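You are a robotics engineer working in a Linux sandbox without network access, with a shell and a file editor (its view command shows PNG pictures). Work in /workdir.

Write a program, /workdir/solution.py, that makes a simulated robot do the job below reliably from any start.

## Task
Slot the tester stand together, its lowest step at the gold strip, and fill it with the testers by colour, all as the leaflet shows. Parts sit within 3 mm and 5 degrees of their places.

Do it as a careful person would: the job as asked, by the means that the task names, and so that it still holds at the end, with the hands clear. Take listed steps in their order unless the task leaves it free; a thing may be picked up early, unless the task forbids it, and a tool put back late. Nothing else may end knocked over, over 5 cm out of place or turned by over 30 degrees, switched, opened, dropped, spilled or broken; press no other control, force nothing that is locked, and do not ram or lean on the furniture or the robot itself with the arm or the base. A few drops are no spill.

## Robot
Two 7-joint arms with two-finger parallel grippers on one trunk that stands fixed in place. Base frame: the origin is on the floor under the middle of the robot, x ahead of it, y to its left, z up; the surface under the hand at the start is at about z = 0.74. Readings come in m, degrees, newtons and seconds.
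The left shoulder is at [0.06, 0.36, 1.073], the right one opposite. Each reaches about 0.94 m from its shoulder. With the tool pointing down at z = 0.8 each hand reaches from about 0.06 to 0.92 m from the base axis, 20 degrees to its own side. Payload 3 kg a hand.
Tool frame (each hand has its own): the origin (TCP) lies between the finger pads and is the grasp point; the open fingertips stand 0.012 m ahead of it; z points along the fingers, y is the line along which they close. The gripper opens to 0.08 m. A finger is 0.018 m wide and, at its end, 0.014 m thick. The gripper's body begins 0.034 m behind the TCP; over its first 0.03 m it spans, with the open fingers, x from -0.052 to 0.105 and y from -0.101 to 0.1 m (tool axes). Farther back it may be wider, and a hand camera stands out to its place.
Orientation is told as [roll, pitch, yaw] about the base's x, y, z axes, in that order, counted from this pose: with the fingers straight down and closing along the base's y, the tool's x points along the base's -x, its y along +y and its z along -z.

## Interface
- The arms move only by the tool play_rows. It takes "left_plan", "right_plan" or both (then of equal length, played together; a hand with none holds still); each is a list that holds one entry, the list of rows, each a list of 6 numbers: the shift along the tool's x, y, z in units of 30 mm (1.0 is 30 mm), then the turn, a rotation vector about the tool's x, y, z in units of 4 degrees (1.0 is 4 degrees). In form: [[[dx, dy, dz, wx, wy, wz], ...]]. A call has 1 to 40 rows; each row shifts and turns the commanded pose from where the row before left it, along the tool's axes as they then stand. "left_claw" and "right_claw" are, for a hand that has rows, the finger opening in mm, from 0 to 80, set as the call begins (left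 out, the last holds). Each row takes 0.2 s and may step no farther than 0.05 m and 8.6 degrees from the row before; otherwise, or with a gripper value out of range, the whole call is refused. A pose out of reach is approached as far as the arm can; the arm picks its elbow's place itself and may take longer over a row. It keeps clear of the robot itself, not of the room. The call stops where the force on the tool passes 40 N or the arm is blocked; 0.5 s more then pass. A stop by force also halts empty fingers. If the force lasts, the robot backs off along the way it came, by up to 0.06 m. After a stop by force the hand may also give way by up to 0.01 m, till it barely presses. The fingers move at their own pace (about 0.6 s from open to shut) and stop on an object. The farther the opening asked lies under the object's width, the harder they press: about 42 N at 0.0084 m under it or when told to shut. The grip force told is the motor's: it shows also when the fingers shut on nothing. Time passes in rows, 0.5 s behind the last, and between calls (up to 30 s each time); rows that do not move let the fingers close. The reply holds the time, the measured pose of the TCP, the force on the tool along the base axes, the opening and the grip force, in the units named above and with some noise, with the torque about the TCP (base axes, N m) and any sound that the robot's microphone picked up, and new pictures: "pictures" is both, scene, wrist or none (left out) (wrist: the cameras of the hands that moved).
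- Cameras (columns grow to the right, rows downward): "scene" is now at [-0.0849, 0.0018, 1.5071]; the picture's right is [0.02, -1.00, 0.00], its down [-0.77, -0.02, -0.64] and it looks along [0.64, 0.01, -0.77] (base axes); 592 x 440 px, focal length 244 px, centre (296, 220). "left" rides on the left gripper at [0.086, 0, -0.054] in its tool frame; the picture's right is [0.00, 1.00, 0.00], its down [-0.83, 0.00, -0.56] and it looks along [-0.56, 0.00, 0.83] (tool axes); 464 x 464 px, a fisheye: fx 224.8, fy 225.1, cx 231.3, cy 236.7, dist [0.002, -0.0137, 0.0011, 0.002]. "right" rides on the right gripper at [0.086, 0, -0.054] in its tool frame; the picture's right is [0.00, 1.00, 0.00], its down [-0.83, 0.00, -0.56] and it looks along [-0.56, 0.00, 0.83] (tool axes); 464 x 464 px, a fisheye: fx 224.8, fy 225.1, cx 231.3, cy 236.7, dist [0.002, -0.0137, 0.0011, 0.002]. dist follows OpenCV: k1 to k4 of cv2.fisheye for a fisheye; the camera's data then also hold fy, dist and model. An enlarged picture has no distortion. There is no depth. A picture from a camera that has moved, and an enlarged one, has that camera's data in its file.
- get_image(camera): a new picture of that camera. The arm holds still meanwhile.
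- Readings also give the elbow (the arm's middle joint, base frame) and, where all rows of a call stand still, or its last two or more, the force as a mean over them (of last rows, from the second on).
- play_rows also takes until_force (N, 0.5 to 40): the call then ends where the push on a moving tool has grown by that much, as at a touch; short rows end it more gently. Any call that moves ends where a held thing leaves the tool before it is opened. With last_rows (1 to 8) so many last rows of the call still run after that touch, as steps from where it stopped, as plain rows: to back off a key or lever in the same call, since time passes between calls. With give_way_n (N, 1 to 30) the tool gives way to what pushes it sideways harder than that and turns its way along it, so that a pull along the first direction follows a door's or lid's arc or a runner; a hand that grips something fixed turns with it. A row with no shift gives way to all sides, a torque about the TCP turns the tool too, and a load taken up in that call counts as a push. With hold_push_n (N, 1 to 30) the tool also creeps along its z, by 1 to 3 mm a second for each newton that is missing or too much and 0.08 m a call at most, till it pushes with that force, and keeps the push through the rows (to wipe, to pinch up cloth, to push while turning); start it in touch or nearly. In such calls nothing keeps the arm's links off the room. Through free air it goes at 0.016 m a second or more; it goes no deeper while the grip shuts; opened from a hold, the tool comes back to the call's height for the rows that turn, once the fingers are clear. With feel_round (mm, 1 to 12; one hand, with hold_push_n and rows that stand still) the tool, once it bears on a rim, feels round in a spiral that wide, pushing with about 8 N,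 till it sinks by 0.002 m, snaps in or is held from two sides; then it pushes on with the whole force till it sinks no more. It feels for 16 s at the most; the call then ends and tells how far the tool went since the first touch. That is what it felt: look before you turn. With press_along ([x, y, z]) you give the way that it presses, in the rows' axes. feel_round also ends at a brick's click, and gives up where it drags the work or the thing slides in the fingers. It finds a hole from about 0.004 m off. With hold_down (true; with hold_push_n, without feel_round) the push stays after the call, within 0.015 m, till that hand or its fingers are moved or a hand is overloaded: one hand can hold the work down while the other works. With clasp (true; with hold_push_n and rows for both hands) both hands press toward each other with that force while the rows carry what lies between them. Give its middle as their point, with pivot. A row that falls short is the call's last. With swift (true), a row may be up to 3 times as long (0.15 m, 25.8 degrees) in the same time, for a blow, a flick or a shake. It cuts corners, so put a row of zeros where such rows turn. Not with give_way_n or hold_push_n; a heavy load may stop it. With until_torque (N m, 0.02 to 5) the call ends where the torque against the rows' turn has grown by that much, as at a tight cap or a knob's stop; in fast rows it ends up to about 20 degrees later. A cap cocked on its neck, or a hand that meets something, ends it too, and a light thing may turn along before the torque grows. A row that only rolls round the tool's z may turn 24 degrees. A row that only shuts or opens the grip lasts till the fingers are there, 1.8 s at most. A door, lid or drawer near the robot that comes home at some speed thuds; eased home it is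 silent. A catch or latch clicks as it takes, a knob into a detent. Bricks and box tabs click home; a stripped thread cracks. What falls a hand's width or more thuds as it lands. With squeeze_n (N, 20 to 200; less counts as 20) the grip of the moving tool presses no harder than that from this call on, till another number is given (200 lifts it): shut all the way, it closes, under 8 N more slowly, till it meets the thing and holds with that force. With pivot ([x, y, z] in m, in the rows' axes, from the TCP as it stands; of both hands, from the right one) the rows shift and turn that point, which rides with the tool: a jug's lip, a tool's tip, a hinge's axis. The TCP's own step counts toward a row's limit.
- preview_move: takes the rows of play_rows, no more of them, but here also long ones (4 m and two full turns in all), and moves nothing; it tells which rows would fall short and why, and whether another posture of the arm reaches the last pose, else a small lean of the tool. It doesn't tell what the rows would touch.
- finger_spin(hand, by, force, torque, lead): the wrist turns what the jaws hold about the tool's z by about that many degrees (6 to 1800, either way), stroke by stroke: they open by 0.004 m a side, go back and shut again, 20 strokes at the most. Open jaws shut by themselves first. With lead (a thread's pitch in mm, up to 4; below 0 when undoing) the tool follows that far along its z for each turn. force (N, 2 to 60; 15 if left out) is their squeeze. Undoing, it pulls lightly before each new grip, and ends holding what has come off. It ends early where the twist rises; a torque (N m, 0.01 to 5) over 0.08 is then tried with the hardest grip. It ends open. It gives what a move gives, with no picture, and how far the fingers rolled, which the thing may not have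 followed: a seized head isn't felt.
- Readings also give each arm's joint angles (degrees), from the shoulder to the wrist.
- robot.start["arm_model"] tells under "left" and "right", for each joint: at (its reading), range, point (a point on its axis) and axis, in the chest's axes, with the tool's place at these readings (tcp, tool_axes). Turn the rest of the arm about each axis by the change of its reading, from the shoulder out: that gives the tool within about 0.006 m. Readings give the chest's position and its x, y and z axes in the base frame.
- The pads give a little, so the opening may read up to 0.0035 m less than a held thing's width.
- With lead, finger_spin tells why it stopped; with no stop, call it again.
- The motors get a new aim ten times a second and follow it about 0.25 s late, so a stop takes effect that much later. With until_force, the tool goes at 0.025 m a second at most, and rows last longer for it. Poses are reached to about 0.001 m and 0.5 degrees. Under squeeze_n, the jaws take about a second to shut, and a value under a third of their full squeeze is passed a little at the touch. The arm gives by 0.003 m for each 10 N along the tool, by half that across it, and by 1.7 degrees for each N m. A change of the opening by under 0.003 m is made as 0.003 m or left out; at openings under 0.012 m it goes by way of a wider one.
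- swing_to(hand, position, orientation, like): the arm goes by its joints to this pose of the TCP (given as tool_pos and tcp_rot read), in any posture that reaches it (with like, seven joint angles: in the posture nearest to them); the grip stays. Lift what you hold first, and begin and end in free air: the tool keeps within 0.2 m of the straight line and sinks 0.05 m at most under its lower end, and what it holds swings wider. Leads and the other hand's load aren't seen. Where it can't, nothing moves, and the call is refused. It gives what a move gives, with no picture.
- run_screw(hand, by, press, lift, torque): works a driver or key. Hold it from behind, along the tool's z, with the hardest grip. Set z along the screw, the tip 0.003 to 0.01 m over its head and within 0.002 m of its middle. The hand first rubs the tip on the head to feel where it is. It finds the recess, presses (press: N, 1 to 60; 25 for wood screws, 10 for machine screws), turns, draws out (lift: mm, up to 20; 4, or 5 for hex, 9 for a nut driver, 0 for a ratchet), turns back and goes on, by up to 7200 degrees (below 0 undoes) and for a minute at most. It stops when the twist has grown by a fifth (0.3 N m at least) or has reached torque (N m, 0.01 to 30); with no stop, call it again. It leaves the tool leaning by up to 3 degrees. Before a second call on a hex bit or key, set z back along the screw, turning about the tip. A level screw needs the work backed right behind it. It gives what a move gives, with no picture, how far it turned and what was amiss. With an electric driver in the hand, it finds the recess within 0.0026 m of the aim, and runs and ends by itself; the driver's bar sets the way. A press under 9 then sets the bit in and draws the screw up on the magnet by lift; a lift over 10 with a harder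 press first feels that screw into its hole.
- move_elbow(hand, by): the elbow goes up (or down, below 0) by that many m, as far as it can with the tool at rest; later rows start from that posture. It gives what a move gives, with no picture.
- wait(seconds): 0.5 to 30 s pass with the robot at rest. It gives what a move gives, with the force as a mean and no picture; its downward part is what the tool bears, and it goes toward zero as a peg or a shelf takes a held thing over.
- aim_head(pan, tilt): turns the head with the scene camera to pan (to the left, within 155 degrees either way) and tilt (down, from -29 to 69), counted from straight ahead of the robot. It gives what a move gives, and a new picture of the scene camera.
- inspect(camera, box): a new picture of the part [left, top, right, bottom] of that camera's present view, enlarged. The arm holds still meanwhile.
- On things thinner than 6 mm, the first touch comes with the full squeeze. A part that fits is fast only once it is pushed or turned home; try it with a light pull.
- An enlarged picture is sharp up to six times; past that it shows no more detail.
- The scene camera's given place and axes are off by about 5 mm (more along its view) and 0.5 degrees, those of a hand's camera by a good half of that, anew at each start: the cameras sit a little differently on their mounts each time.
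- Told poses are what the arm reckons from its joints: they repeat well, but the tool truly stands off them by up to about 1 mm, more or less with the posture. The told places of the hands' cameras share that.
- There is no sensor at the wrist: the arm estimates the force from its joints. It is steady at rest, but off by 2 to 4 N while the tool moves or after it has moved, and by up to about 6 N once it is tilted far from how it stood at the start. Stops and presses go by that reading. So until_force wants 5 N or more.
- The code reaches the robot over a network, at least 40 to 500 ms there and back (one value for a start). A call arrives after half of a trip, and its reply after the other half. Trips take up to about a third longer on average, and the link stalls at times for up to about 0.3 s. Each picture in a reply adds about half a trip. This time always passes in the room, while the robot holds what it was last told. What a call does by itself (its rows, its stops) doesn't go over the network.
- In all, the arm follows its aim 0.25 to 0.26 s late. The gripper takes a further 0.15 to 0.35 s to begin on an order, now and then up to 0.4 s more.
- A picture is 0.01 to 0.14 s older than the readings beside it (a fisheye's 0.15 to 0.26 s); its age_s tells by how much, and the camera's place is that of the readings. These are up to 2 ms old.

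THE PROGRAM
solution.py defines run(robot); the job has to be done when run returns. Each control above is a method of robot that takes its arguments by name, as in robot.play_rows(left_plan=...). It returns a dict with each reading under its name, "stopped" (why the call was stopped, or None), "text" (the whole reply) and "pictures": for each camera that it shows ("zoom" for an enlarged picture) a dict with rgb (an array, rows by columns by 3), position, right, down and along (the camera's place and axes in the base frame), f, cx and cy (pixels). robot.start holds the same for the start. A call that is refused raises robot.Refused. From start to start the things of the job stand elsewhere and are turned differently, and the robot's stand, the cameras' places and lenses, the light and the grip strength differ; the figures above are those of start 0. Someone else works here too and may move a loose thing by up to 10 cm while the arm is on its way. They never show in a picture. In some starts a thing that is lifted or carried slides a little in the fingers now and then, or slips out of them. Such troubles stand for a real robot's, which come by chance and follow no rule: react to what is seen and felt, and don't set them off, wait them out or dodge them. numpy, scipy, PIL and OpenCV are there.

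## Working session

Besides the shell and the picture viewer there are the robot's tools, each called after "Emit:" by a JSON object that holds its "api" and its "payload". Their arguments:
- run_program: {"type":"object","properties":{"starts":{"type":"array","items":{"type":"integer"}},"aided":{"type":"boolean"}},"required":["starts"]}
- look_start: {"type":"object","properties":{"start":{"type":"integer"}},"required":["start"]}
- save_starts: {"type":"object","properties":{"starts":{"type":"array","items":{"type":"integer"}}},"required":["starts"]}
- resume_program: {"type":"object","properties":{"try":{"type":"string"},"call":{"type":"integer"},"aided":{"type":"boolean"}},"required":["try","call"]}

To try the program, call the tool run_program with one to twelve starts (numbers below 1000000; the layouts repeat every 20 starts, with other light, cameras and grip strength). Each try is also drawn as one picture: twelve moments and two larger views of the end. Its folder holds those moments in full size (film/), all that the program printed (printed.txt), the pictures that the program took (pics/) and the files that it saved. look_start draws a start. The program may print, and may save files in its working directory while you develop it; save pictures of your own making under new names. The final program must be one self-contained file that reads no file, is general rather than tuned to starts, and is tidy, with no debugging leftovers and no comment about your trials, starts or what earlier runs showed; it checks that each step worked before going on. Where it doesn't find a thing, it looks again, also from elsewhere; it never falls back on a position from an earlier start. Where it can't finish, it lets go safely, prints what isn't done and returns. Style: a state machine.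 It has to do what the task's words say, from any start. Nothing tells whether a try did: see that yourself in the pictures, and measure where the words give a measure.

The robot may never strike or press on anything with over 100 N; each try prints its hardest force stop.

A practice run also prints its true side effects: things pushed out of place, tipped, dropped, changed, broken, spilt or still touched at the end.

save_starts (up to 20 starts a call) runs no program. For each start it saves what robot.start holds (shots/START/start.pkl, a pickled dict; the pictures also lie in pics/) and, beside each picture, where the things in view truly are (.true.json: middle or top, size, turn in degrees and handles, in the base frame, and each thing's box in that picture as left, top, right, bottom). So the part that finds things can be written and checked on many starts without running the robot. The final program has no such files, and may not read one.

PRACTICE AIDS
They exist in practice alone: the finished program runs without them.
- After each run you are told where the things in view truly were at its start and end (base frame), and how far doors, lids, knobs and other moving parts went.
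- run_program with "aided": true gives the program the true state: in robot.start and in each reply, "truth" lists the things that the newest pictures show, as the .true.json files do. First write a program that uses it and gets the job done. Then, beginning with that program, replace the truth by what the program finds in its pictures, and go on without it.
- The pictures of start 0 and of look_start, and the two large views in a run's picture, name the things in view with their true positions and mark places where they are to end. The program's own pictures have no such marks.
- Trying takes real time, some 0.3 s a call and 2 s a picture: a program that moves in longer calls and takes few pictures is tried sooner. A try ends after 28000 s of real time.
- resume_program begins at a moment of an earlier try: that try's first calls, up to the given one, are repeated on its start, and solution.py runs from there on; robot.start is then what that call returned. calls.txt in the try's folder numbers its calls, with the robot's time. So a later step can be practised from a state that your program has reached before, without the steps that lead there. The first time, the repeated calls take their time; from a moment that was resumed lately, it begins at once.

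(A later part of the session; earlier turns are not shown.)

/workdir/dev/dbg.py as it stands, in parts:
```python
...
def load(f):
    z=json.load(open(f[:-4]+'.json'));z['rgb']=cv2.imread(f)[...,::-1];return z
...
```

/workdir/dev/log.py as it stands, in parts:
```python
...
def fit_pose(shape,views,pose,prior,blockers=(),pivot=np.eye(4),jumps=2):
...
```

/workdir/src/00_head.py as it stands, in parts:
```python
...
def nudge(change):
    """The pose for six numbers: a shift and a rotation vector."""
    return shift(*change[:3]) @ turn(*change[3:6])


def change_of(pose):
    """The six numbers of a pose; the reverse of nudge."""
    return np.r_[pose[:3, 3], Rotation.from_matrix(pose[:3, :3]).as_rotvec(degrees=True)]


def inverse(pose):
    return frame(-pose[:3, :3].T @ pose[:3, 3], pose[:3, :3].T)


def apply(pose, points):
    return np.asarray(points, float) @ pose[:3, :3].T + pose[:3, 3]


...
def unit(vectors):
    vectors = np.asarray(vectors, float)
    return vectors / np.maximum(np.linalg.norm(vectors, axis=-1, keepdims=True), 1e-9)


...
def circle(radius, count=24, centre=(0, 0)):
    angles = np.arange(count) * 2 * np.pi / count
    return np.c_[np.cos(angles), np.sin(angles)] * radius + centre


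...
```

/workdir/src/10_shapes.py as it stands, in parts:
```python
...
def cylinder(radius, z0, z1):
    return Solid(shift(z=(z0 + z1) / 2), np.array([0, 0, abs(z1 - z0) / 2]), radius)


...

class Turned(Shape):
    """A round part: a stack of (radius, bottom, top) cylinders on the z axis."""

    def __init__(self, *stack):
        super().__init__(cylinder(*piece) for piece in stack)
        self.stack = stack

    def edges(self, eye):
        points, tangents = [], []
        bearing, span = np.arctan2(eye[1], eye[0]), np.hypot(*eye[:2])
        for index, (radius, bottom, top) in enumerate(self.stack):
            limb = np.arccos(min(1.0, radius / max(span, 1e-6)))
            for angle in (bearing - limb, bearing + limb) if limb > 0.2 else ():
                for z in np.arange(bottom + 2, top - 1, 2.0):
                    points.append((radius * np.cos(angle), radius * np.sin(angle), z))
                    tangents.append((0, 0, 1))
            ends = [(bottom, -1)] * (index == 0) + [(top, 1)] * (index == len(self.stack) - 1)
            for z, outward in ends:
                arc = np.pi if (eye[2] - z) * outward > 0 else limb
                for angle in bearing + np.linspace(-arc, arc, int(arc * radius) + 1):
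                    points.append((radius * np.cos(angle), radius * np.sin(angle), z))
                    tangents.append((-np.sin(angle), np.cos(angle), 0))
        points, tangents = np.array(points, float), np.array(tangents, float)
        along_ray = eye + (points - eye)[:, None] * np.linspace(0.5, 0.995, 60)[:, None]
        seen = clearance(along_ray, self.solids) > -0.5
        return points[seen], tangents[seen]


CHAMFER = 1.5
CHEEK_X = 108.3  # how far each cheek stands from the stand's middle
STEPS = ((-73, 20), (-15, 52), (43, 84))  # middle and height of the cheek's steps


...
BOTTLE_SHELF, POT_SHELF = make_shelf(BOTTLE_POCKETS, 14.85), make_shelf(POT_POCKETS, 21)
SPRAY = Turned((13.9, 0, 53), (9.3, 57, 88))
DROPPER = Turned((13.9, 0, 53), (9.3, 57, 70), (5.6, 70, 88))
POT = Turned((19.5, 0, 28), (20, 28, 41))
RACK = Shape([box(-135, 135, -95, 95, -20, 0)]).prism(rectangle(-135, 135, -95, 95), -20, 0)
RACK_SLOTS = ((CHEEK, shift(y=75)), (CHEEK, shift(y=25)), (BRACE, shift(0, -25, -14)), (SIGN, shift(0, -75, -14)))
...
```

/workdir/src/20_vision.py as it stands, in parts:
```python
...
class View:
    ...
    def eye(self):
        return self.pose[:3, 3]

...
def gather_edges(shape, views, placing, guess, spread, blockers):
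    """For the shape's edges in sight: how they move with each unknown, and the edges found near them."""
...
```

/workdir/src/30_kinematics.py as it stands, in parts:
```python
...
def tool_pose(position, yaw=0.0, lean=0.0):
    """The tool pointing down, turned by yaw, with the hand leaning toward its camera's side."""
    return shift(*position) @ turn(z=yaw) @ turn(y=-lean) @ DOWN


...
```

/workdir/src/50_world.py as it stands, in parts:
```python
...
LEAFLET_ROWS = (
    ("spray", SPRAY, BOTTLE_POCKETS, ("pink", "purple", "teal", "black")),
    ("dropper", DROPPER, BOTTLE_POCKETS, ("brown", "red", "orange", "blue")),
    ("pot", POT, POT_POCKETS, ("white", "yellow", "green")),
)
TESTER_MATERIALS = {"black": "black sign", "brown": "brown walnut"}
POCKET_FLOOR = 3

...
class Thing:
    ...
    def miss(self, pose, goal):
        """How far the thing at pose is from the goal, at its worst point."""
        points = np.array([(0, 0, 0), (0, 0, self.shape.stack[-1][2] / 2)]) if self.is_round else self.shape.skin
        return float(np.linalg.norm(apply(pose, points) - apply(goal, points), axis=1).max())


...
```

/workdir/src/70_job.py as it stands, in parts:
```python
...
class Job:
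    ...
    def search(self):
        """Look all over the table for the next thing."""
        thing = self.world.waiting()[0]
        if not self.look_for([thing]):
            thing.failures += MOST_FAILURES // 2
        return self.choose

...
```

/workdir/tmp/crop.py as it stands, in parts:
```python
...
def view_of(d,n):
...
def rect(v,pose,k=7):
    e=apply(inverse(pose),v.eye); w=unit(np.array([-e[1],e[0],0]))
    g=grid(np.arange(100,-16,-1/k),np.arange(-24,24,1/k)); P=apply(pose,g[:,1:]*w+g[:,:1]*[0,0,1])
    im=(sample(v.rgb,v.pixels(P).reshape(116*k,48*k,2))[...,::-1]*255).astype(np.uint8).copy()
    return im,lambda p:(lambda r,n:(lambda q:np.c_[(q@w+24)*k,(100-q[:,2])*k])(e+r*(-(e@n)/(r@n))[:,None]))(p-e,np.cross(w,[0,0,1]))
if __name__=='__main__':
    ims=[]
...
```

View /workdir/tmp/m.jpg

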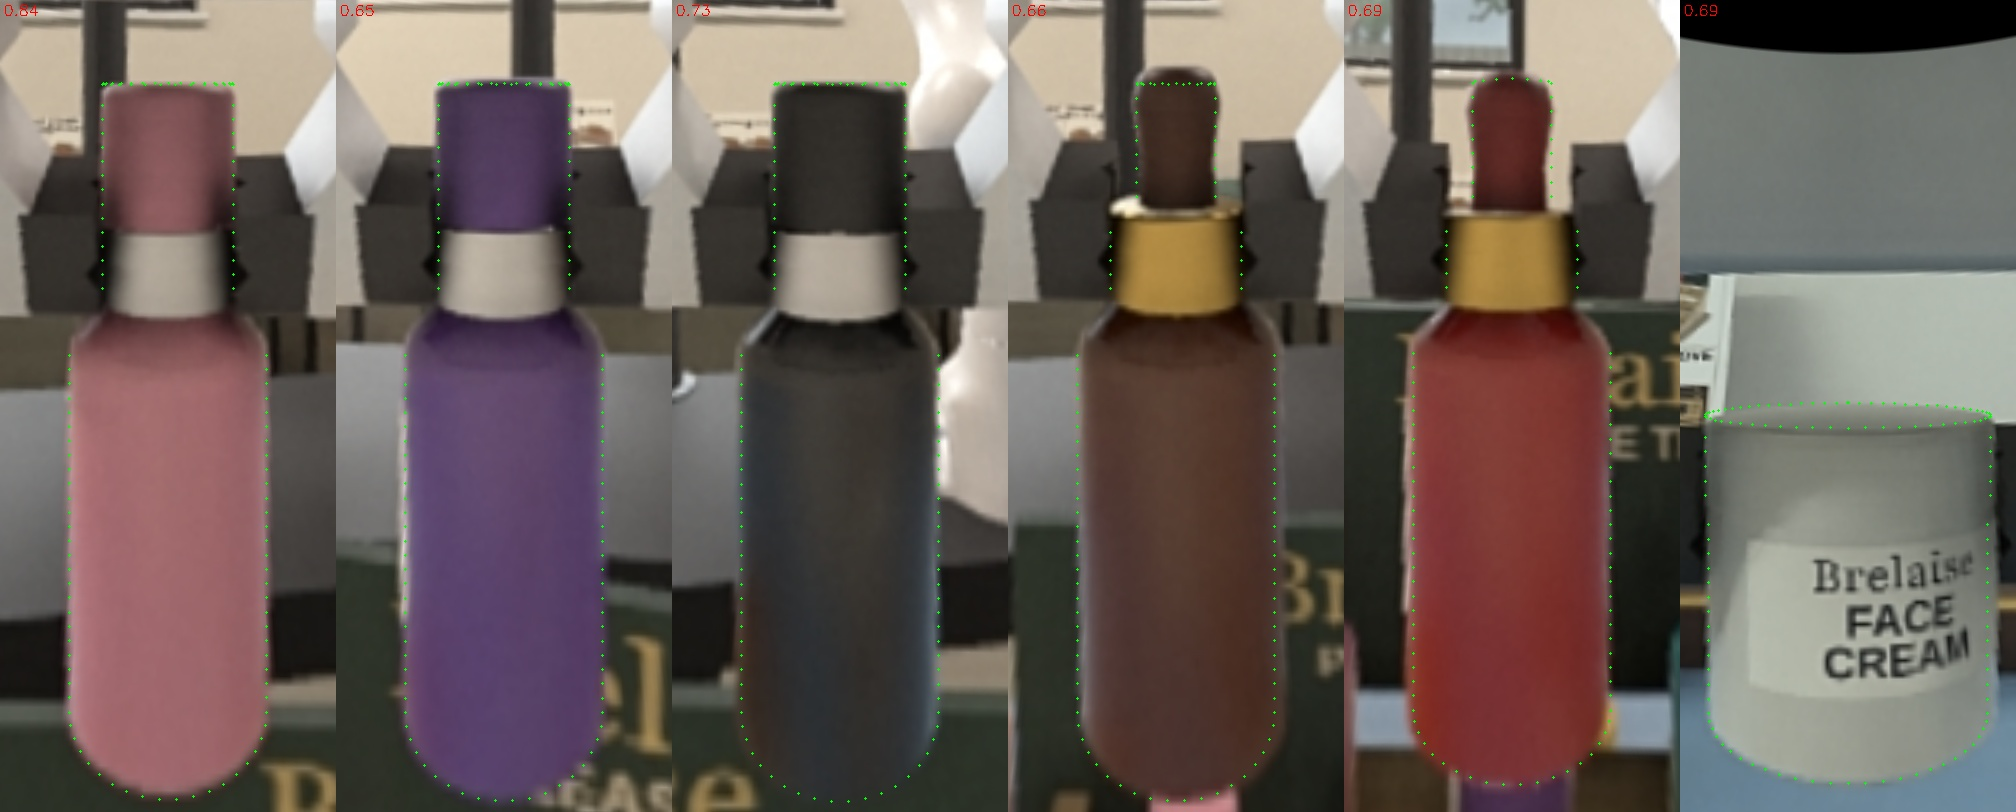

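```bash
cd /workdir; python3 - <<'E'
import json
T=json.load(open('shots/3/pics/000_scene.true.json'))['things']
for t in T: print({k:v for k,v in t.items() if k!='box'})
E
grep -nE "STATE take|fit (SPRAY|DROPPER)|SLIDE" runs/013_start63/log.txt | sed -n '/pink/,$p' | head -70 | cut -c1-150
```

```text
{'name': 'stand plinth', 'centre': [0.606, 0.054, 0.753], 'size': [0.27, 0.224, 0.026], 'yaw': 82.0, 'tilt': 0, 'foot_top_z': [0.74, 0.766]}
{'name': 'stepped cheek', 'centre': [0.585, -0.135, 0.82], 'size': [0.204, 0.009, 0.149], 'yaw': 0.0, 'tilt': 0, 'foot_top_z': [0.746, 0.895]}
{'name': 'stepped cheek', 'centre': [0.585, -0.185, 0.82], 'size': [0.204, 0.009, 0.149], 'yaw': 0.0, 'tilt': 0, 'foot_top_z': [0.746, 0.895]}
{'name': 'cross brace', 'centre': [0.585, -0.235, 0.766], 'size': [0.25, 0.006, 0.04], 'yaw': 0.0, 'tilt': 0, 'foot_top_z': [0.746, 0.786]}
{'name': 'header sign', 'centre': [0.585, -0.285, 0.801], 'size': [0.25, 0.006, 0.11], 'yaw': 0.0, 'tilt': 0, 'foot_top_z': [0.746, 0.856]}
{'name': 'tester pot', 'centre': [0.366, -0.243, 0.76], 'size': [0.04, 0.04, 0.041], 'yaw': 164.0, 'tilt': 0, 'foot_top_z': [0.74, 0.781]}
{'name': 'tester pot', 'centre': [0.414, 0.079, 0.76], 'size': [0.04, 0.04, 0.041], 'yaw': 178.0, 'tilt': 0, 'foot_top_z': [0.74, 0.781]}
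{'name': 'tester pot', 'centre': [0.397, -0.157, 0.76], 'size': [0.04, 0.04, 0.041], 'yaw': -120.0, 'tilt': 0, 'foot_top_z': [0.74, 0.781]}
{'name': 'pot shelf', 'centre': [0.578, 0.356, 0.746], 'size': [0.25, 0.054, 0.012], 'yaw': -2.0, 'tilt': 0, 'foot_top_z': [0.74, 0.752]}
{'name': 'tester dropper', 'centre': [0.402, 0.309, 0.784], 'size': [0.028, 0.028, 0.089], 'yaw': -134.0, 'tilt': 0, 'foot_top_z': [0.74, 0.829]}
{'name': 'tester dropper', 'centre': [0.412, -0.337, 0.784], 'size': [0.028, 0.028, 0.089], 'yaw': -33.0, 'tilt': 0, 'foot_top_z': [0.74, 0.829]}
{'name': 'tester dropper', 'centre': [0.361, -0.091, 0.784], 'size': [0.028, 0.028, 0.089], 'yaw': -93.0, 'tilt': 0, 'foot_top_z': [0.74, 0.829]}
{'name': 'tester dropper', 'centre': [0.431, -0.042, 0.784], 'size': [0.028, 0.028, 0.089], 'yaw': 69.0, 'tilt': 0, 'foot_top_z': [0.74, 0.829]}
{'name': 'bottle shelf', 'centre': [0.566, 0.257, 0.746], 'size': [0.25, 0.054, 0.012], 'yaw': -4.0, 'tilt': 0, 'foot_top_z': [0.74, 0.752]}
{'name': 'tester spray', 'centre': [0.409, 0.016, 0.784], 'size': [0.028, 0.028, 0.088], 'yaw': 133.0, 'tilt': 0, 'foot_top_z': [0.74, 0.828]}
{'name': 'tester spray', 'centre': [0.624, -0.36, 0.784], 'size': [0.028, 0.028, 0.088], 'yaw': -44.0, 'tilt': 0, 'foot_top_z': [0.74, 0.828]}
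420:271.6 #150 STATE take pink spray right turn 15 grip [0] seating True
425:278.5 #153       fit SPRAY pr 5.0 d [ 0.2 -0.8  0.  -0.   0.  -0. ] q 0.80 96
426:278.5 #153       fit SPRAY pr 5.0 d [ 2.1  1.9 -0.   0.  -0.   0. ] q 0.88 129
427:278.5 #153       fit SPRAY pr 5.0 d [ 0.6 -0.4 -0.   0.   0.  -0. ] q 0.66 125
428:278.5 #153       fit DROPPER pr 5.0 d [ 0.3 -1.2 -0.   0.   0.  -0. ] q 0.83 100
429:278.5 #153       fit DROPPER pr 5.0 d [ 1.7 -0.5  0.   0.  -0.   0. ] q 0.66 115
443:292.5 #160       fit SPRAY pr 1.2 d [-1.   0.1 -0.9 -0.3 -0.4  0.1] q 0.87 110
444:292.5 #160       fit SPRAY pr 5 d [-0.1  0.1 -1.3 -0.3 -1.3  0.1] q 0.87 110
449:295.1 #161       fit SPRAY pr 1.2 d [-0.1 -0.   0.   0.2 -0.2 -0.1] q 0.84 111
450:295.1 #161       fit SPRAY pr 5 d [ 0.4 -0.1 -0.1  0.2 -0.7 -0.1] q 0.85 112
457:298.9 #164       fit SPRAY pr 1.2 d [ 1.5 -0.  -0.5 -0.   0.   0. ] q 0.69 124
458:298.9 #164       fit SPRAY pr 5 d [ 2.1 -0.1 -0.7 -0.1 -0.2  0. ] q 0.70 118
461:298.9 #164    SLIDE pink spray r True end-home [0.  0.1 2.3] miss 2.9 fails 0
467:302.5 #166       fit SPRAY pr 2 d [-0.9 -0.6  2.3 -0.  -0.8  0. ] q 0.86 104
469:302.5 #166 STATE take purple spray right turn 165 grip [0] seating True
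474:308.7 #169       fit SPRAY pr 5.0 d [-4.3  0.9 -0.   0.  -0.   0. ] q 0.80 128
485:319.1 #176       fit SPRAY pr 1.2 d [-1.3 -0.3 -0.   0.2  0.  -0.1] q 0.64 124
486:319.1 #176       fit SPRAY pr 5 d [-4.6 -0.5  1.5 -0.2  3.4  0.1] q 0.69 110
491:321.4 #177       fit SPRAY pr 1.2 d [ 0.3 -0.2 -0.9 -0.3  0.5  0.1] q 0.73 110
492:321.4 #177       fit SPRAY pr 5 d [ 1.7  0.5 -1.6  0.2 -0.6 -0.1] q 0.78 109
499:325.3 #180       fit SPRAY pr 1.2 d [-0.9 -0.4  0.5  0.1 -0.1 -0. ] q 0.76 96
500:325.3 #180       fit SPRAY pr 5 d [ 3.4  0.1 -0.5  0.7 -5.  -0.2] q 0.69 124
503:325.3 #180    SLIDE purple spray r True end-home [-0.3  0.1  2.3] miss 2.6 fails 0
509:328.8 #182       fit SPRAY pr 2 d [-2.  -0.4  2.6  0.2 -0.6 -0. ] q 0.82 104
511:328.8 #182 STATE take teal spray right turn 90 grip [0] seating True
516:335.7 #185       fit SPRAY pr 5.0 d [-1.7 -2.4 -0.   0.   0.   0. ] q 0.66 128
517:335.7 #185       fit SPRAY pr 5.0 d [0. 0. 0. 0. 0. 0.] q 0.00 0
518:335.7 #185       fit DROPPER pr 5.0 d [ 0.7  4.2 -0.   0.  -0.   0. ] q 0.88 77
529:347.4 #192       fit SPRAY pr 1.2 d [-1.2  0.  -0.2  0.3 -0.1 -0.1] q 0.71 124
530:347.4 #192       fit SPRAY pr 5 d [-4.6 -0.1  1.5 -0.5  3.9  0.2] q 0.65 110
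535:350.0 #193       fit SPRAY pr 1.2 d [ 1.3  0.8 -1.4 -0.2  0.   0.1] q 0.88 109
536:350.0 #193       fit SPRAY pr 5 d [ 2.   0.5 -1.6 -0.5 -0.6  0.2] q 0.86 110
543:353.6 #196       fit SPRAY pr 1.2 d [-1.8 -1.1  0.9 -0.1 -0.1  0. ] q 0.76 110
544:353.6 #196       fit SPRAY pr 5 d [ 3.2 -0.5 -0.4 -0.3 -4.9  0.1] q 0.67 124
547:353.6 #196    SLIDE teal spray r True end-home [0.5 0.6 2.1] miss 2.7 fails 0
553:357.2 #198       fit SPRAY pr 2 d [-1.2 -0.9  1.9  0.1 -0.7 -0. ] q 0.81 102
555:357.2 #198 STATE take black spray right turn 195 grip [0] seating True
560:363.2 #201       fit SPRAY pr 5.0 d [-0.5  0.2 -0.  -0.  -0.   0. ] q 0.61 128
561:363.2 #201       fit DROPPER pr 5.0 d [-1.  -0.8  0.  -0.  -0.   0. ] q 0.87 115
562:363.2 #201       fit DROPPER pr 5.0 d [-1.1 -0.7  0.   0.  -0.   0. ] q 0.53 114
574:374.5 #208       fit SPRAY pr 1.2 d [-0.3  0.2 -0.5  0.1  0.1 -0. ] q 0.73 124
575:374.5 #208       fit SPRAY pr 5 d [-1.   0.1 -0.2  0.   0.9 -0. ] q 0.74 110
580:377.1 #209       fit SPRAY pr 1.2 d [-0.6 -0.1 -0.6 -0.   0.3  0. ] q 0.70 110
581:377.1 #209       fit SPRAY pr 5 d [-2.1  0.   0.1  0.1  2.1 -0. ] q 0.70 110
588:381.4 #212       fit SPRAY pr 1.2 d [-0.9  1.   0.4 -0.4 -0.1  0.2] q 0.72 96
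589:381.4 #212       fit SPRAY pr 5 d [-6.3  0.5  2.6 -0.1  1.1  0.1] q 0.77 111
592:381.4 #212    SLIDE black spray r True end-home [-0.1 -0.5  1.9] miss 2.8 fails 0
598:384.5 #214       fit SPRAY pr 2 d [ 2.4  1.3 -0.6  0.4  0.4  0. ] q 0.77 100
600:384.5 #214 STATE take brown dropper right turn 165 grip [0] seating True
605:389.5 #217       fit DROPPER pr 5.0 d [-1.2 -1.2 -0.  -0.  -0.   0. ] q 0.80 114
615:399.7 #224       fit DROPPER pr 1.2 d [-1.1  0.6  1.2 -0.3 -0.2  0.1] q 0.67 107
616:399.7 #224       fit DROPPER pr 5 d [-4.   0.4  2.7 -0.5  2.6  0.2] q 0.73 98
621:402.5 #225       fit DROPPER pr 1.2 d [-0.1 -0.6 -0.5  0.3  0.2 -0.1] q 0.60 107
622:402.5 #225       fit DROPPER pr 5 d [ 0.4 -0.2  2.9  0.7 -1.9 -0.2] q 0.69 108
630:418.4 #229       fit DROPPER pr 1.2 d [-2.   0.2 -1.5 -0.2 -0.2  0.1] q 0.61 107
631:418.4 #229       fit DROPPER pr 5 d [-5.   0.1 -5.3 -0.4  0.3  0.1] q 0.71 106
634:418.4 #229    SLIDE brown dropper r False end-home [-0.4 -0.3 -2.6] miss 5.5 fails 0
643:423.0 #233       fit DROPPER pr 1.2 d [ 2.4 -0.8  0.1 -0.1  0.6  0. ] q 0.65 107
644:423.0 #233       fit DROPPER pr 5 d [ 0.1 -0.8  0.8 -0.   3.9  0. ] q 0.76 98
649:425.4 #234       fit DROPPER pr 1.2 d [-0.6  0.6  2.   0.  -0.1 -0. ] q 0.63 99
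650:425.4 #234       fit DROPPER pr 5 d [-1.8  0.6  2.6  0.1  1.2 -0.1] q 0.67 99
657:429.3 #237       fit DROPPER pr 1.2 d [-0.1  0.3  0.1  0.1 -0.  -0.1] q 0.62 99
658:429.3 #237       fit DROPPER pr 5 d [ 2.4  0.2 -0.9 -0.4 -7.3  0.1] q 0.68 107
661:429.3 #237    SLIDE brown dropper r True end-home [-0.4  0.5  2. ] miss 2.3 fails 1
667:432.4 #239       fit DROPPER pr 2 d [ 5.6 -0.  -4.9 -0.6  0.4  0. ] q 0.63 82
669:432.4 #239 STATE take red dropper right turn 180 grip [1] seating True
673:437.0 #241       fit DROPPER pr 5.0 d [-0.9  1.9 -0.   0.  -0.   0. ] q 0.82 114
685:448.1 #248       fit DROPPER pr 1.2 d [-0.6 -0.5 -0.7  0.2  0.1 -0.1] q 0.69 98
686:448.1 #248       fit DROPPER pr 5 d [-2.6 -0.4  0.2  0.2  2.7 -0.1] q 0.77 98
691:450.4 #249       fit DROPPER pr 1.2 d [-0.3  0.5  2.2 -0.2 -0.   0.1] q 0.78 98
```

```bash
cd /workdir; python3 - <<'E'
s=open('src/10_shapes.py').read()
a=s.index('class Turned'); b=s.index('CHAMFER = 1.5')
s=s[:a]+'''class Turned(Shape):
    """A round part, by its outline of (radius, z) from the foot up; its colour changes at the heights in bands."""

    def __init__(self, outline, bands, solids):
        super().__init__(solids)
        self.outline, self.bands = np.array(outline, float), bands
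        self.radius, self.height = self.outline.max(0)

    def edges(self, eye):
        corners, sides = self.outline[:-1], np.diff(self.outline, axis=0)
        bearing, span = np.arctan2(eye[1], eye[0]), np.hypot(*eye[:2])
        slant = sides[:, 1] * corners[:, 0] + sides[:, 0] * (eye[2] - corners[:, 1])
        limbs = np.arccos(np.clip(slant / np.maximum(sides[:, 1] * span, 1e-6), -1, 1))  # how far round each side shows
        samples = [(0, 0, 0, 0, 0, 0)]  # radius, z and angle, and the tangent outward, upward and round
        for index, (corner, side, limb) in enumerate(zip(corners, sides, limbs)):
            count = int(np.hypot(*side) / 2.5 + 0.3) * (0.2 < limb < np.pi - 0.2)
            samples += [(*(corner + side * (k + 0.5) / count), way * limb, *unit(side), 0) for k in range(count) for way in (-1, 1)]
            first, last = sorted((limbs[index - 1], limb))
            first = 0.0 if corner[1] in self.bands else first
            count = int((last - first) * corner[0] / 1.5 + 0.5)
            samples += [(*corner, way * (first + (last - first) * (k + 0.5) / count), 0, 0, 1) for k in range(count) for way in (-1, 1)]
        radius, z, angle, outward, upward, around = np.array(samples[1:]).T
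        cos, sin = np.cos(bearing + angle), np.sin(bearing + angle)
        points = np.c_[radius * cos, radius * sin, z]
        tangents = np.c_[outward * cos - around * sin, outward * sin + around * cos, upward]
        rays = points[:, None] + unit(eye - points)[:, None] * np.arange(1, 90, 1.5)[:, None]
        inside = np.interp(rays[..., 2], self.outline[:, 1], self.outline[:, 0]) - np.hypot(rays[..., 0], rays[..., 1])
        seen = inside.max(1) < 0.2
        return points[seen], tangents[seen]


'''+s[b:]
a=s.index('SPRAY = Turned'); b=s.index('RACK = Shape')
s=s[:a]+'''BOTTLE = [(0, 0), (12.5, 0), (14, 1.5), (14, 52), (12.6, 55), (9.4, 58)]
SPRAY = Turned(BOTTLE + [(9.4, 69.5), (9.3, 87), (8.3, 88), (0, 88)], (58, 69.5), [cylinder(14, 0, 55), cylinder(9.4, 55, 88)])
DROPPER = Turned(BOTTLE + [(9.4, 70), (5.3, 70), (5.3, 78), (6.2, 84), (5.6, 87), (3.5, 89), (0, 89.4)], (58, 70),
                 [cylinder(14, 0, 55), cylinder(9.4, 55, 70), cylinder(6, 70, 89)])
POT = Turned([(0, 0), (18, 0), (19.5, 1.5), (19.5, 28), (20, 28), (20, 40), (19, 41), (0, 41)], (), [cylinder(20, 0, 41)])
'''+s[b:]
open('src/10_shapes.py','w').write(s)
s=open('src/50_world.py').read()
s=s.replace("self.shape.stack[-1][2] / 2","self.shape.height / 2").replace("POCKET_FLOOR = 3","POCKET_FLOOR = 4")
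open('src/50_world.py','w').write(s)
E
cat > tmp/prof.py <<'E'
exec(open('/workdir/tmp/crop.py').read().split("if __name__")[0])
import re
def held_looks(run):
    """(call,name,grip index) of the looks in the air right after each take"""
    out=[]; cur=None; n=0
    for l in open(f'runs/{run}/log.txt'):
        m=re.search(r'STATE take (\w+) (spray|dropper|pot) \w+ turn \d+ grip \[(\d)\]',l)
        if 'STATE take' in l: cur=m and (m[1],int(m[3])); n=0
        m=re.search(r'LOOK \w+ (\d+)',l)
        if m and cur:
            n+=1
            if n in (1,2,3): out.append((run,int(m[1]),cur[0],cur[1],n))
    return out
def item(run,call,name,gi,n):
    v,S,side=view_of('runs/'+run,call)
    shape=[s for k,s,_,c in LEAFLET_ROWS if name in c][0]
    g=tool_pose((0,0,31 if shape is POT else 69.5),0,(20,28,10,0)[gi])
    if n==1: pose=[p for t,p,_ in S['things'] if t.startswith(name)][0]
    else: pose=S['tools'][side][0]@inverse(g)
    return v,shape,pose,g,S,side
ALL=[x for r in('013_start63','013_start62','013_start60','012_start61','013_start61') for x in held_looks(r)]
if __name__=='__main__':
    ims=[]
    for x in ALL:
        v,shape,pose,g,S,side=item(*x)
        if x[4]>1 and S['tools'][side][1]<2: continue
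        f=fit_pose(shape,[v],pose,(5,5,0,0,0,0)) if x[4]==1 else fit_pose(shape,[v],pose,(1.5,.7,1,.4,1,.01),pivot=g)
        print(x,np.round(change_of(inverse(pose@g)@f.pose@g),1),'%.2f'%f.quality,f.count)
        if x[4]==2:
            im,to=rect(v,f.pose); P,_=shape.edges(apply(inverse(f.pose),v.eye))
            for u in to(P): cv2.circle(im,(int(u[0]),int(u[1])),1,(0,255,0),-1)
            ims.append(im)
    cv2.imwrite('tmp/m.jpg',np.hstack(ims[int(sys.argv[1]):int(sys.argv[2])]))
E
python3 tmp/prof.py 2 8
```

```text
('013_start63', 153, 'pink', 0, 1) [-1.9 -0.4  0.7  0.   0.  -0. ] 0.70 160
('013_start63', 160, 'pink', 0, 2) [-1.   0.3 -0.9 -0.3 -0.1  0. ] 0.77 130
('013_start63', 161, 'pink', 0, 3) [-0.8  0.1 -0.9 -0.3 -0.5  0. ] 0.78 142
('013_start63', 169, 'purple', 0, 1) [ 3.3  0.7 -1.2  0.  -0.  -0. ] 0.66 160
('013_start63', 176, 'purple', 0, 2) [-0.2  0.4 -0.  -0.1  0.2  0. ] 0.62 135
('013_start63', 177, 'purple', 0, 3) [-0.1  0.4  0.4  0.2  0.5 -0. ] 0.70 135
('013_start63', 185, 'teal', 0, 1) [ 1.5 -2.9 -0.6  0.  -0.  -0. ] 0.62 162
('013_start63', 192, 'teal', 0, 2) [ 0.3  0.2 -0.2 -0.2  0.2  0. ] 0.63 147
('013_start63', 193, 'teal', 0, 3) [ 0.1  0.7  0.5 -0.1  0.7  0. ] 0.76 135
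('013_start63', 201, 'black', 0, 1) [-0.2  0.3  0.1 -0.  -0.   0. ] 0.74 160
('013_start63', 208, 'black', 0, 2) [ 0.7 -0.1  0.1 -0.   0.1  0. ] 0.65 148
('013_start63', 209, 'black', 0, 3) [-0.1  1.   0.5 -0.3  0.1  0. ] 0.66 133
('013_start63', 217, 'brown', 0, 1) [ 0.3 -1.5 -0.1  0.  -0.  -0. ] 0.68 180
('013_start63', 224, 'brown', 0, 2) [ 0.8 -0.2 -0.2 -0.1  0.2  0. ] 0.64 149
('013_start63', 225, 'brown', 0, 3) [-0.2  0.2  0.5  0.8  0.6 -0. ] 0.59 148
('013_start63', 241, 'red', 1, 1) [ 0.2  1.9 -0.1 -0.  -0.   0. ] 0.71 182
('013_start63', 248, 'red', 1, 2) [ 0.4  0.2  0.9 -0.1  0.5  0. ] 0.65 150
('013_start63', 249, 'red', 1, 3) [-0.8  0.3  1.9 -0.  -1.5  0. ] 0.58 153
('013_start62', 194, 'pink', 1, 1) [-0.5 -0.2  0.3  0.   0.  -0. ] 0.63 160
('013_start62', 201, 'pink', 1, 2) [ 1.5  0.4  0.1 -0.   0.2  0. ] 0.76 132
('013_start62', 202, 'pink', 1, 3) [ 1.8  0.3 -0.3 -0.1 -0.3  0. ] 0.76 134
('013_start62', 247, 'purple', 0, 1) [ 0.9  2.6 -0.3  0.   0.  -0. ] 0.64 160
('013_start62', 254, 'purple', 0, 2) [ 1.5  0.5 -1.  -0.1 -0.5  0. ] 0.64 134
('013_start62', 255, 'purple', 0, 3) [ 1.8  0.7 -1.5  0.1 -0.5 -0. ] 0.72 134
('013_start62', 268, 'purple', 0, 1) [ 0.4 -0.1 -0.1 -0.   0.   0. ] 0.71 162
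('013_start62', 275, 'purple', 0, 2) [ 1.6  0.4 -1.  -0.1 -0.3  0. ] 0.69 134
('013_start62', 276, 'purple', 0, 3) [ 1.5  0.2 -0.8  0.2 -0.  -0. ] 0.70 134
('013_start62', 286, 'teal', 0, 1) [ 0.3  0.  -0.1  0.   0.  -0. ] 0.68 160
('013_start62', 293, 'teal', 0, 2) [ 0.3  0.2 -1.   0.1 -0.2 -0. ] 0.69 132
('013_start62', 294, 'teal', 0, 3) [ 1.   0.1 -1.4 -0.2 -0.2  0. ] 0.76 132
('013_start62', 309, 'teal', 0, 1) [ 0.5  1.  -0.2  0.   0.  -0. ] 0.62 160
('013_start62', 316, 'teal', 0, 2) [-0.6  0.2 -1.1 -0.1 -0.2  0. ] 0.70 127
('013_start62', 317, 'teal', 0, 3) [ 0.1  0.  -1.3 -0.3 -0.6  0. ] 0.73 135
('013_start62', 332, 'teal', 0, 1) [ 1.  -0.4 -0.4  0.   0.  -0. ] 0.66 160
('013_start62', 339, 'teal', 0, 2) [ 0.3  0.  -1.4 -0.  -0.1  0. ] 0.71 140
('013_start62', 340, 'teal', 0, 3) [ 0.8  0.3 -1.8 -0.2 -0.4  0. ] 0.74 129
('013_start62', 351, 'black', 0, 1) [-2.1 -1.5  0.8  0.  -0.  -0. ] 0.67 162
('013_start62', 358, 'black', 0, 2) [ 1.1 -0.  -0.9  0.3 -0.2 -0. ] 0.60 147
('013_start62', 359, 'black', 0, 3) [-0.5 -0.5  0.1  0.2  0.7 -0. ] 0.69 132
('013_start62', 383, 'brown', 0, 1) [-0.1  1.1  0.   0.   0.  -0. ] 0.57 182
('013_start62', 390, 'brown', 0, 2) [-0.2 -0.  -0.9 -0.  -0.1  0. ] 0.57 146
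('013_start62', 391, 'brown', 0, 3) [-0.5  0.3 -0.4 -0.5  0.1  0. ] 0.54 145
('013_start60', 157, 'pink', 0, 1) [ 0.2  0.1 -0.1 -0.   0.   0. ] 0.80 164
('013_start60', 164, 'pink', 0, 2) [ 0.2 -0.5 -0.5  0.1  0.4 -0. ] 0.79 133
('013_start60', 165, 'pink', 0, 3) [ 1.3 -0.3 -1.6  0.2 -0.7 -0. ] 0.78 133
('012_start61', 24, 'white', 0, 1) [-0.9 -0.   0.3  0.   0.  -0. ] 0.74 170
('012_start61', 31, 'white', 0, 2) [-0.3  0.8 -0.7  0.   0.3 -0. ] 0.68 164
('012_start61', 32, 'white', 0, 3) [-0.3  0.6 -0.7  0.2  0.5 -0. ] 0.67 165
('013_start61', 21, 'white', 0, 1) [-0.6  0.4  0.2  0.  -0.  -0. ] 0.68 170
('013_start61', 28, 'white', 0, 2) [ 0.7  0.7 -1.6 -0.   0.3  0. ] 0.51 164
('013_start61', 29, 'white', 0, 3) [ 1.   0.5 -1.4  0.   0.4 -0. ] 0.61 170
```

View /workdir/tmp/m.jpg

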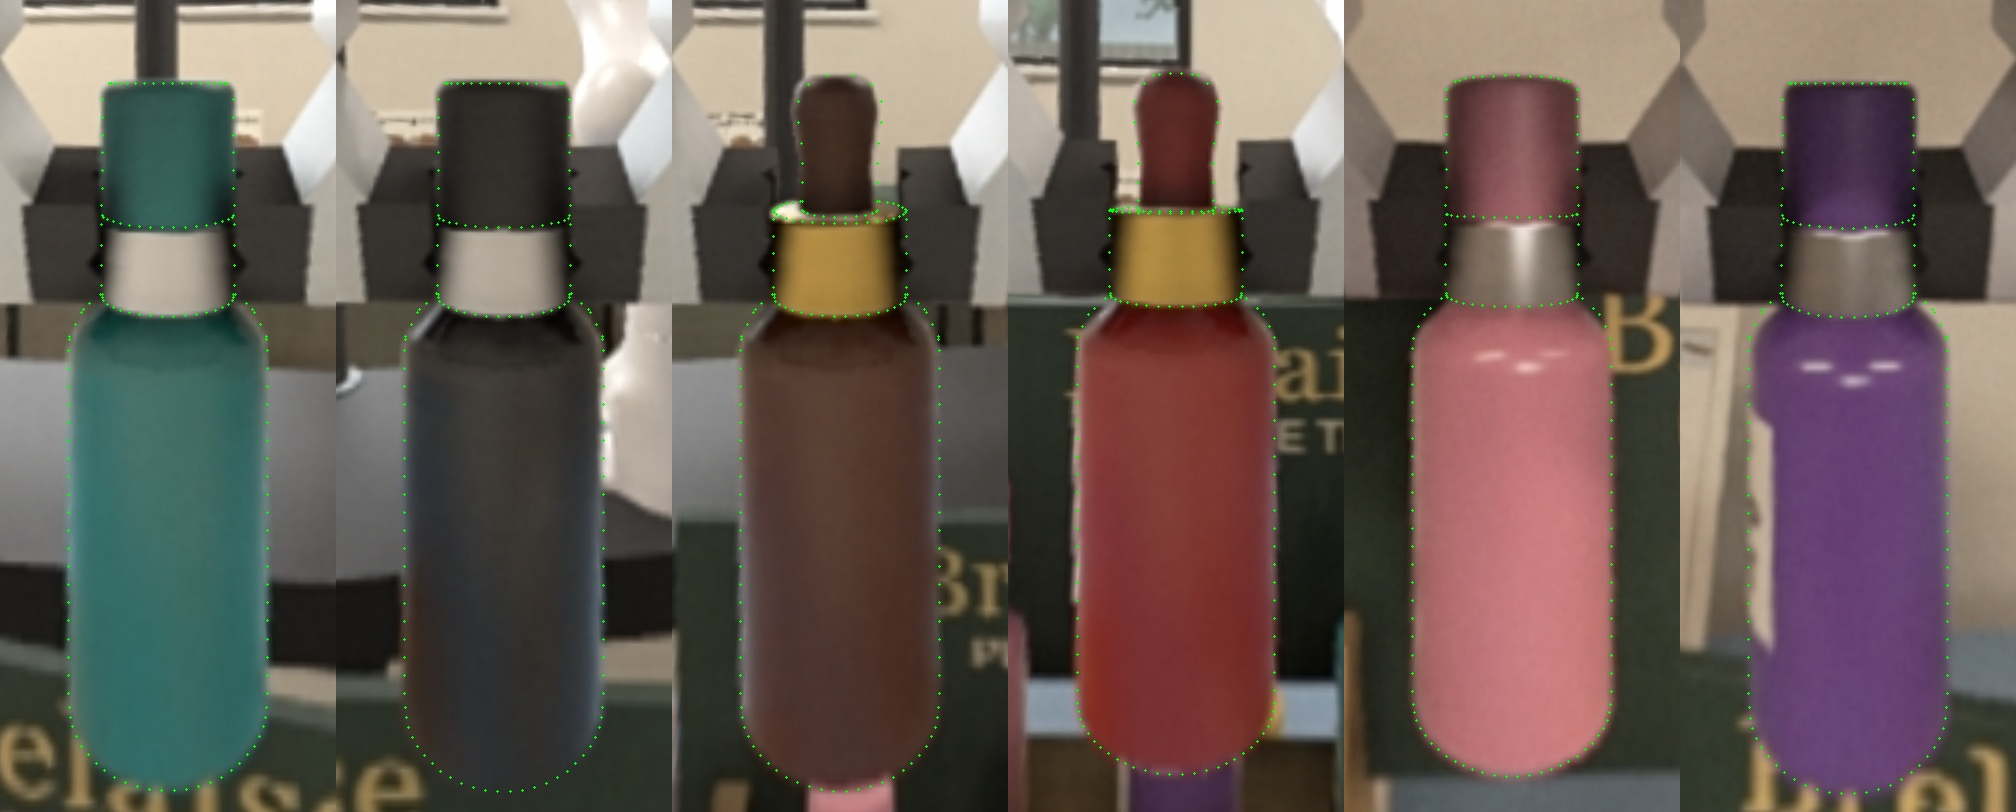

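```bash
cd /workdir; cat > tmp/prof2.py <<'E'
exec(open('/workdir/tmp/prof.py').read().split("if __name__")[0].replace('.split("if __name__")[0])','.split("if __na"+"me__")[0])') if 0 else open('/workdir/tmp/prof.py').read().rsplit("if __name__",1)[0])
D=[]
for x in ALL:
    v,shape,pose,g,S,side=item(*x)
    if x[4]==3 or (x[4]>1 and S['tools'][side][1]<2): continue
    pr=(1.5,1.5,0,0,0,0) if x[4]==1 else (1.2,.7,.7,.4,.5,.01); pv=np.eye(4) if x[4]==1 else g
    if x[4]==1: pose=fit_pose(shape,[v],pose,(5,5,0,0,0,0)).pose
    D.append((shape,v,pose,pr,pv))
def score(shape,old):
    t=[]
    for s,v,pose,pr,pv in D:
        if s is not old: continue
        f=fit_pose(shape,[v],pose,pr,pivot=pv,jumps=0)
        sl,st,of=gather_edges(shape,[v],lambda c,w:inverse(w.pose)@f.pose@nudge(c),np.zeros(6),np.zeros(6),[])
        t.append((st*np.exp(-.5*(of/.6)**2)).max(1).mean())
    return np.mean(t)
def spray(p): return Turned([(0,0),(p['R']-p['e'],0),(p['R'],p['e']),(p['R'],p['s']),(p['r'],p['s2']),(p['r'],p['b']),(p['r'],p['b2']),(p['c'],p['H']-p['t']),(p['c']-p['t'],p['H']),(0,p['H'])],(p['b'],p['b2']),[])
def drop(p): return Turned([(0,0),(p['R']-p['e'],0),(p['R'],p['e']),(p['R'],p['s']),(p['r'],p['s2']),(p['r'],p['b']),(p['r'],p['b2']),(p['n'],p['b2']),(p['n'],p['z1']),(p['w'],p['z2']),(p['w3'],p['z3']),(p['w4'],p['H']),(0,p['H'])],(p['b'],p['b2']),[])
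def pot(p): return Turned([(0,0),(p['R']-p['e'],0),(p['R'],p['e']),(p['R'],28),(p['r'],28),(p['r'],p['H']-p['t']),(p['r']-p['t'],p['H']),(0,p['H'])],(),[])
for mk,old,p in ((spray,SPRAY,dict(R=14,e=1.5,s=51.5,s2=57,r=9.4,b=58,b2=69,c=9.3,H=88,t=1)),(drop,DROPPER,dict(R=14,e=1.5,s=51.5,s2=57,r=9.4,b=58,b2=69.5,n=5,z1=76,w=6,z2=84,w3=5.2,z3=87,w4=2.5,H=89)),(pot,POT,dict(R=19.5,e=1.5,r=20,H=41,t=1))):
    best=score(mk(p),old); print(mk.__name__,score(old,old),best)
    for st in (.5,.25):
        for k in p:
            for sg in (1,-1):
                while True:
                    q=dict(p); q[k]+=sg*st*(.4 if k in'Rrcnw' else 1)
                    if q.get('s2',0)>q.get('b',1) or q['e']<0.2 or q.get('t',1)<0.2: break
                    sc=score(mk(q),old)
                    if sc>best+.001: best,p=sc,q
                    else: break
        print('%.3f'%best,{k:round(v,2) for k,v in p.items()},flush=True)
E
time python3 tmp/prof2.py
```

```text
spray 0.5278548067512935 0.5395343368078919
0.565 {'R': 13.8, 'e': 0.5, 's': 51.5, 's2': 57, 'r': 9.6, 'b': 58, 'b2': 69, 'c': 9.7, 'H': 88, 't': 1}
0.566 {'R': 13.8, 'e': 0.5, 's': 51.5, 's2': 57, 'r': 9.6, 'b': 58, 'b2': 69.25, 'c': 9.7, 'H': 88, 't': 1}
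drop 0.47334346914874326 0.473565055794116
0.608 {'R': 13.4, 'e': 0.5, 's': 51.5, 's2': 58.0, 'r': 9.4, 'b': 58, 'b2': 70.0, 'n': 5, 'z1': 77.0, 'w': 5.6, 'z2': 84, 'w3': 5.2, 'z3': 88.5, 'w4': 2.5, 'H': 89}
0.613 {'R': 13.4, 'e': 0.5, 's': 51.5, 's2': 58.0, 'r': 9.4, 'b': 58, 'b2': 70.0, 'n': 5.1, 'z1': 77.0, 'w': 5.6, 'z2': 83.75, 'w3': 5.2, 'z3': 88.5, 'w4': 2.5, 'H': 89.25}
pot 0.4623996903136711 0.4623996903136711
0.808 {'R': 20.3, 'e': 1.5, 'r': 20.2, 'H': 41, 't': 1}
0.810 {'R': 20.3, 'e': 1.5, 'r': 20.1, 'H': 41, 't': 1}
real	0m17.664s
user	0m19.066s
sys	0m0.435s
```

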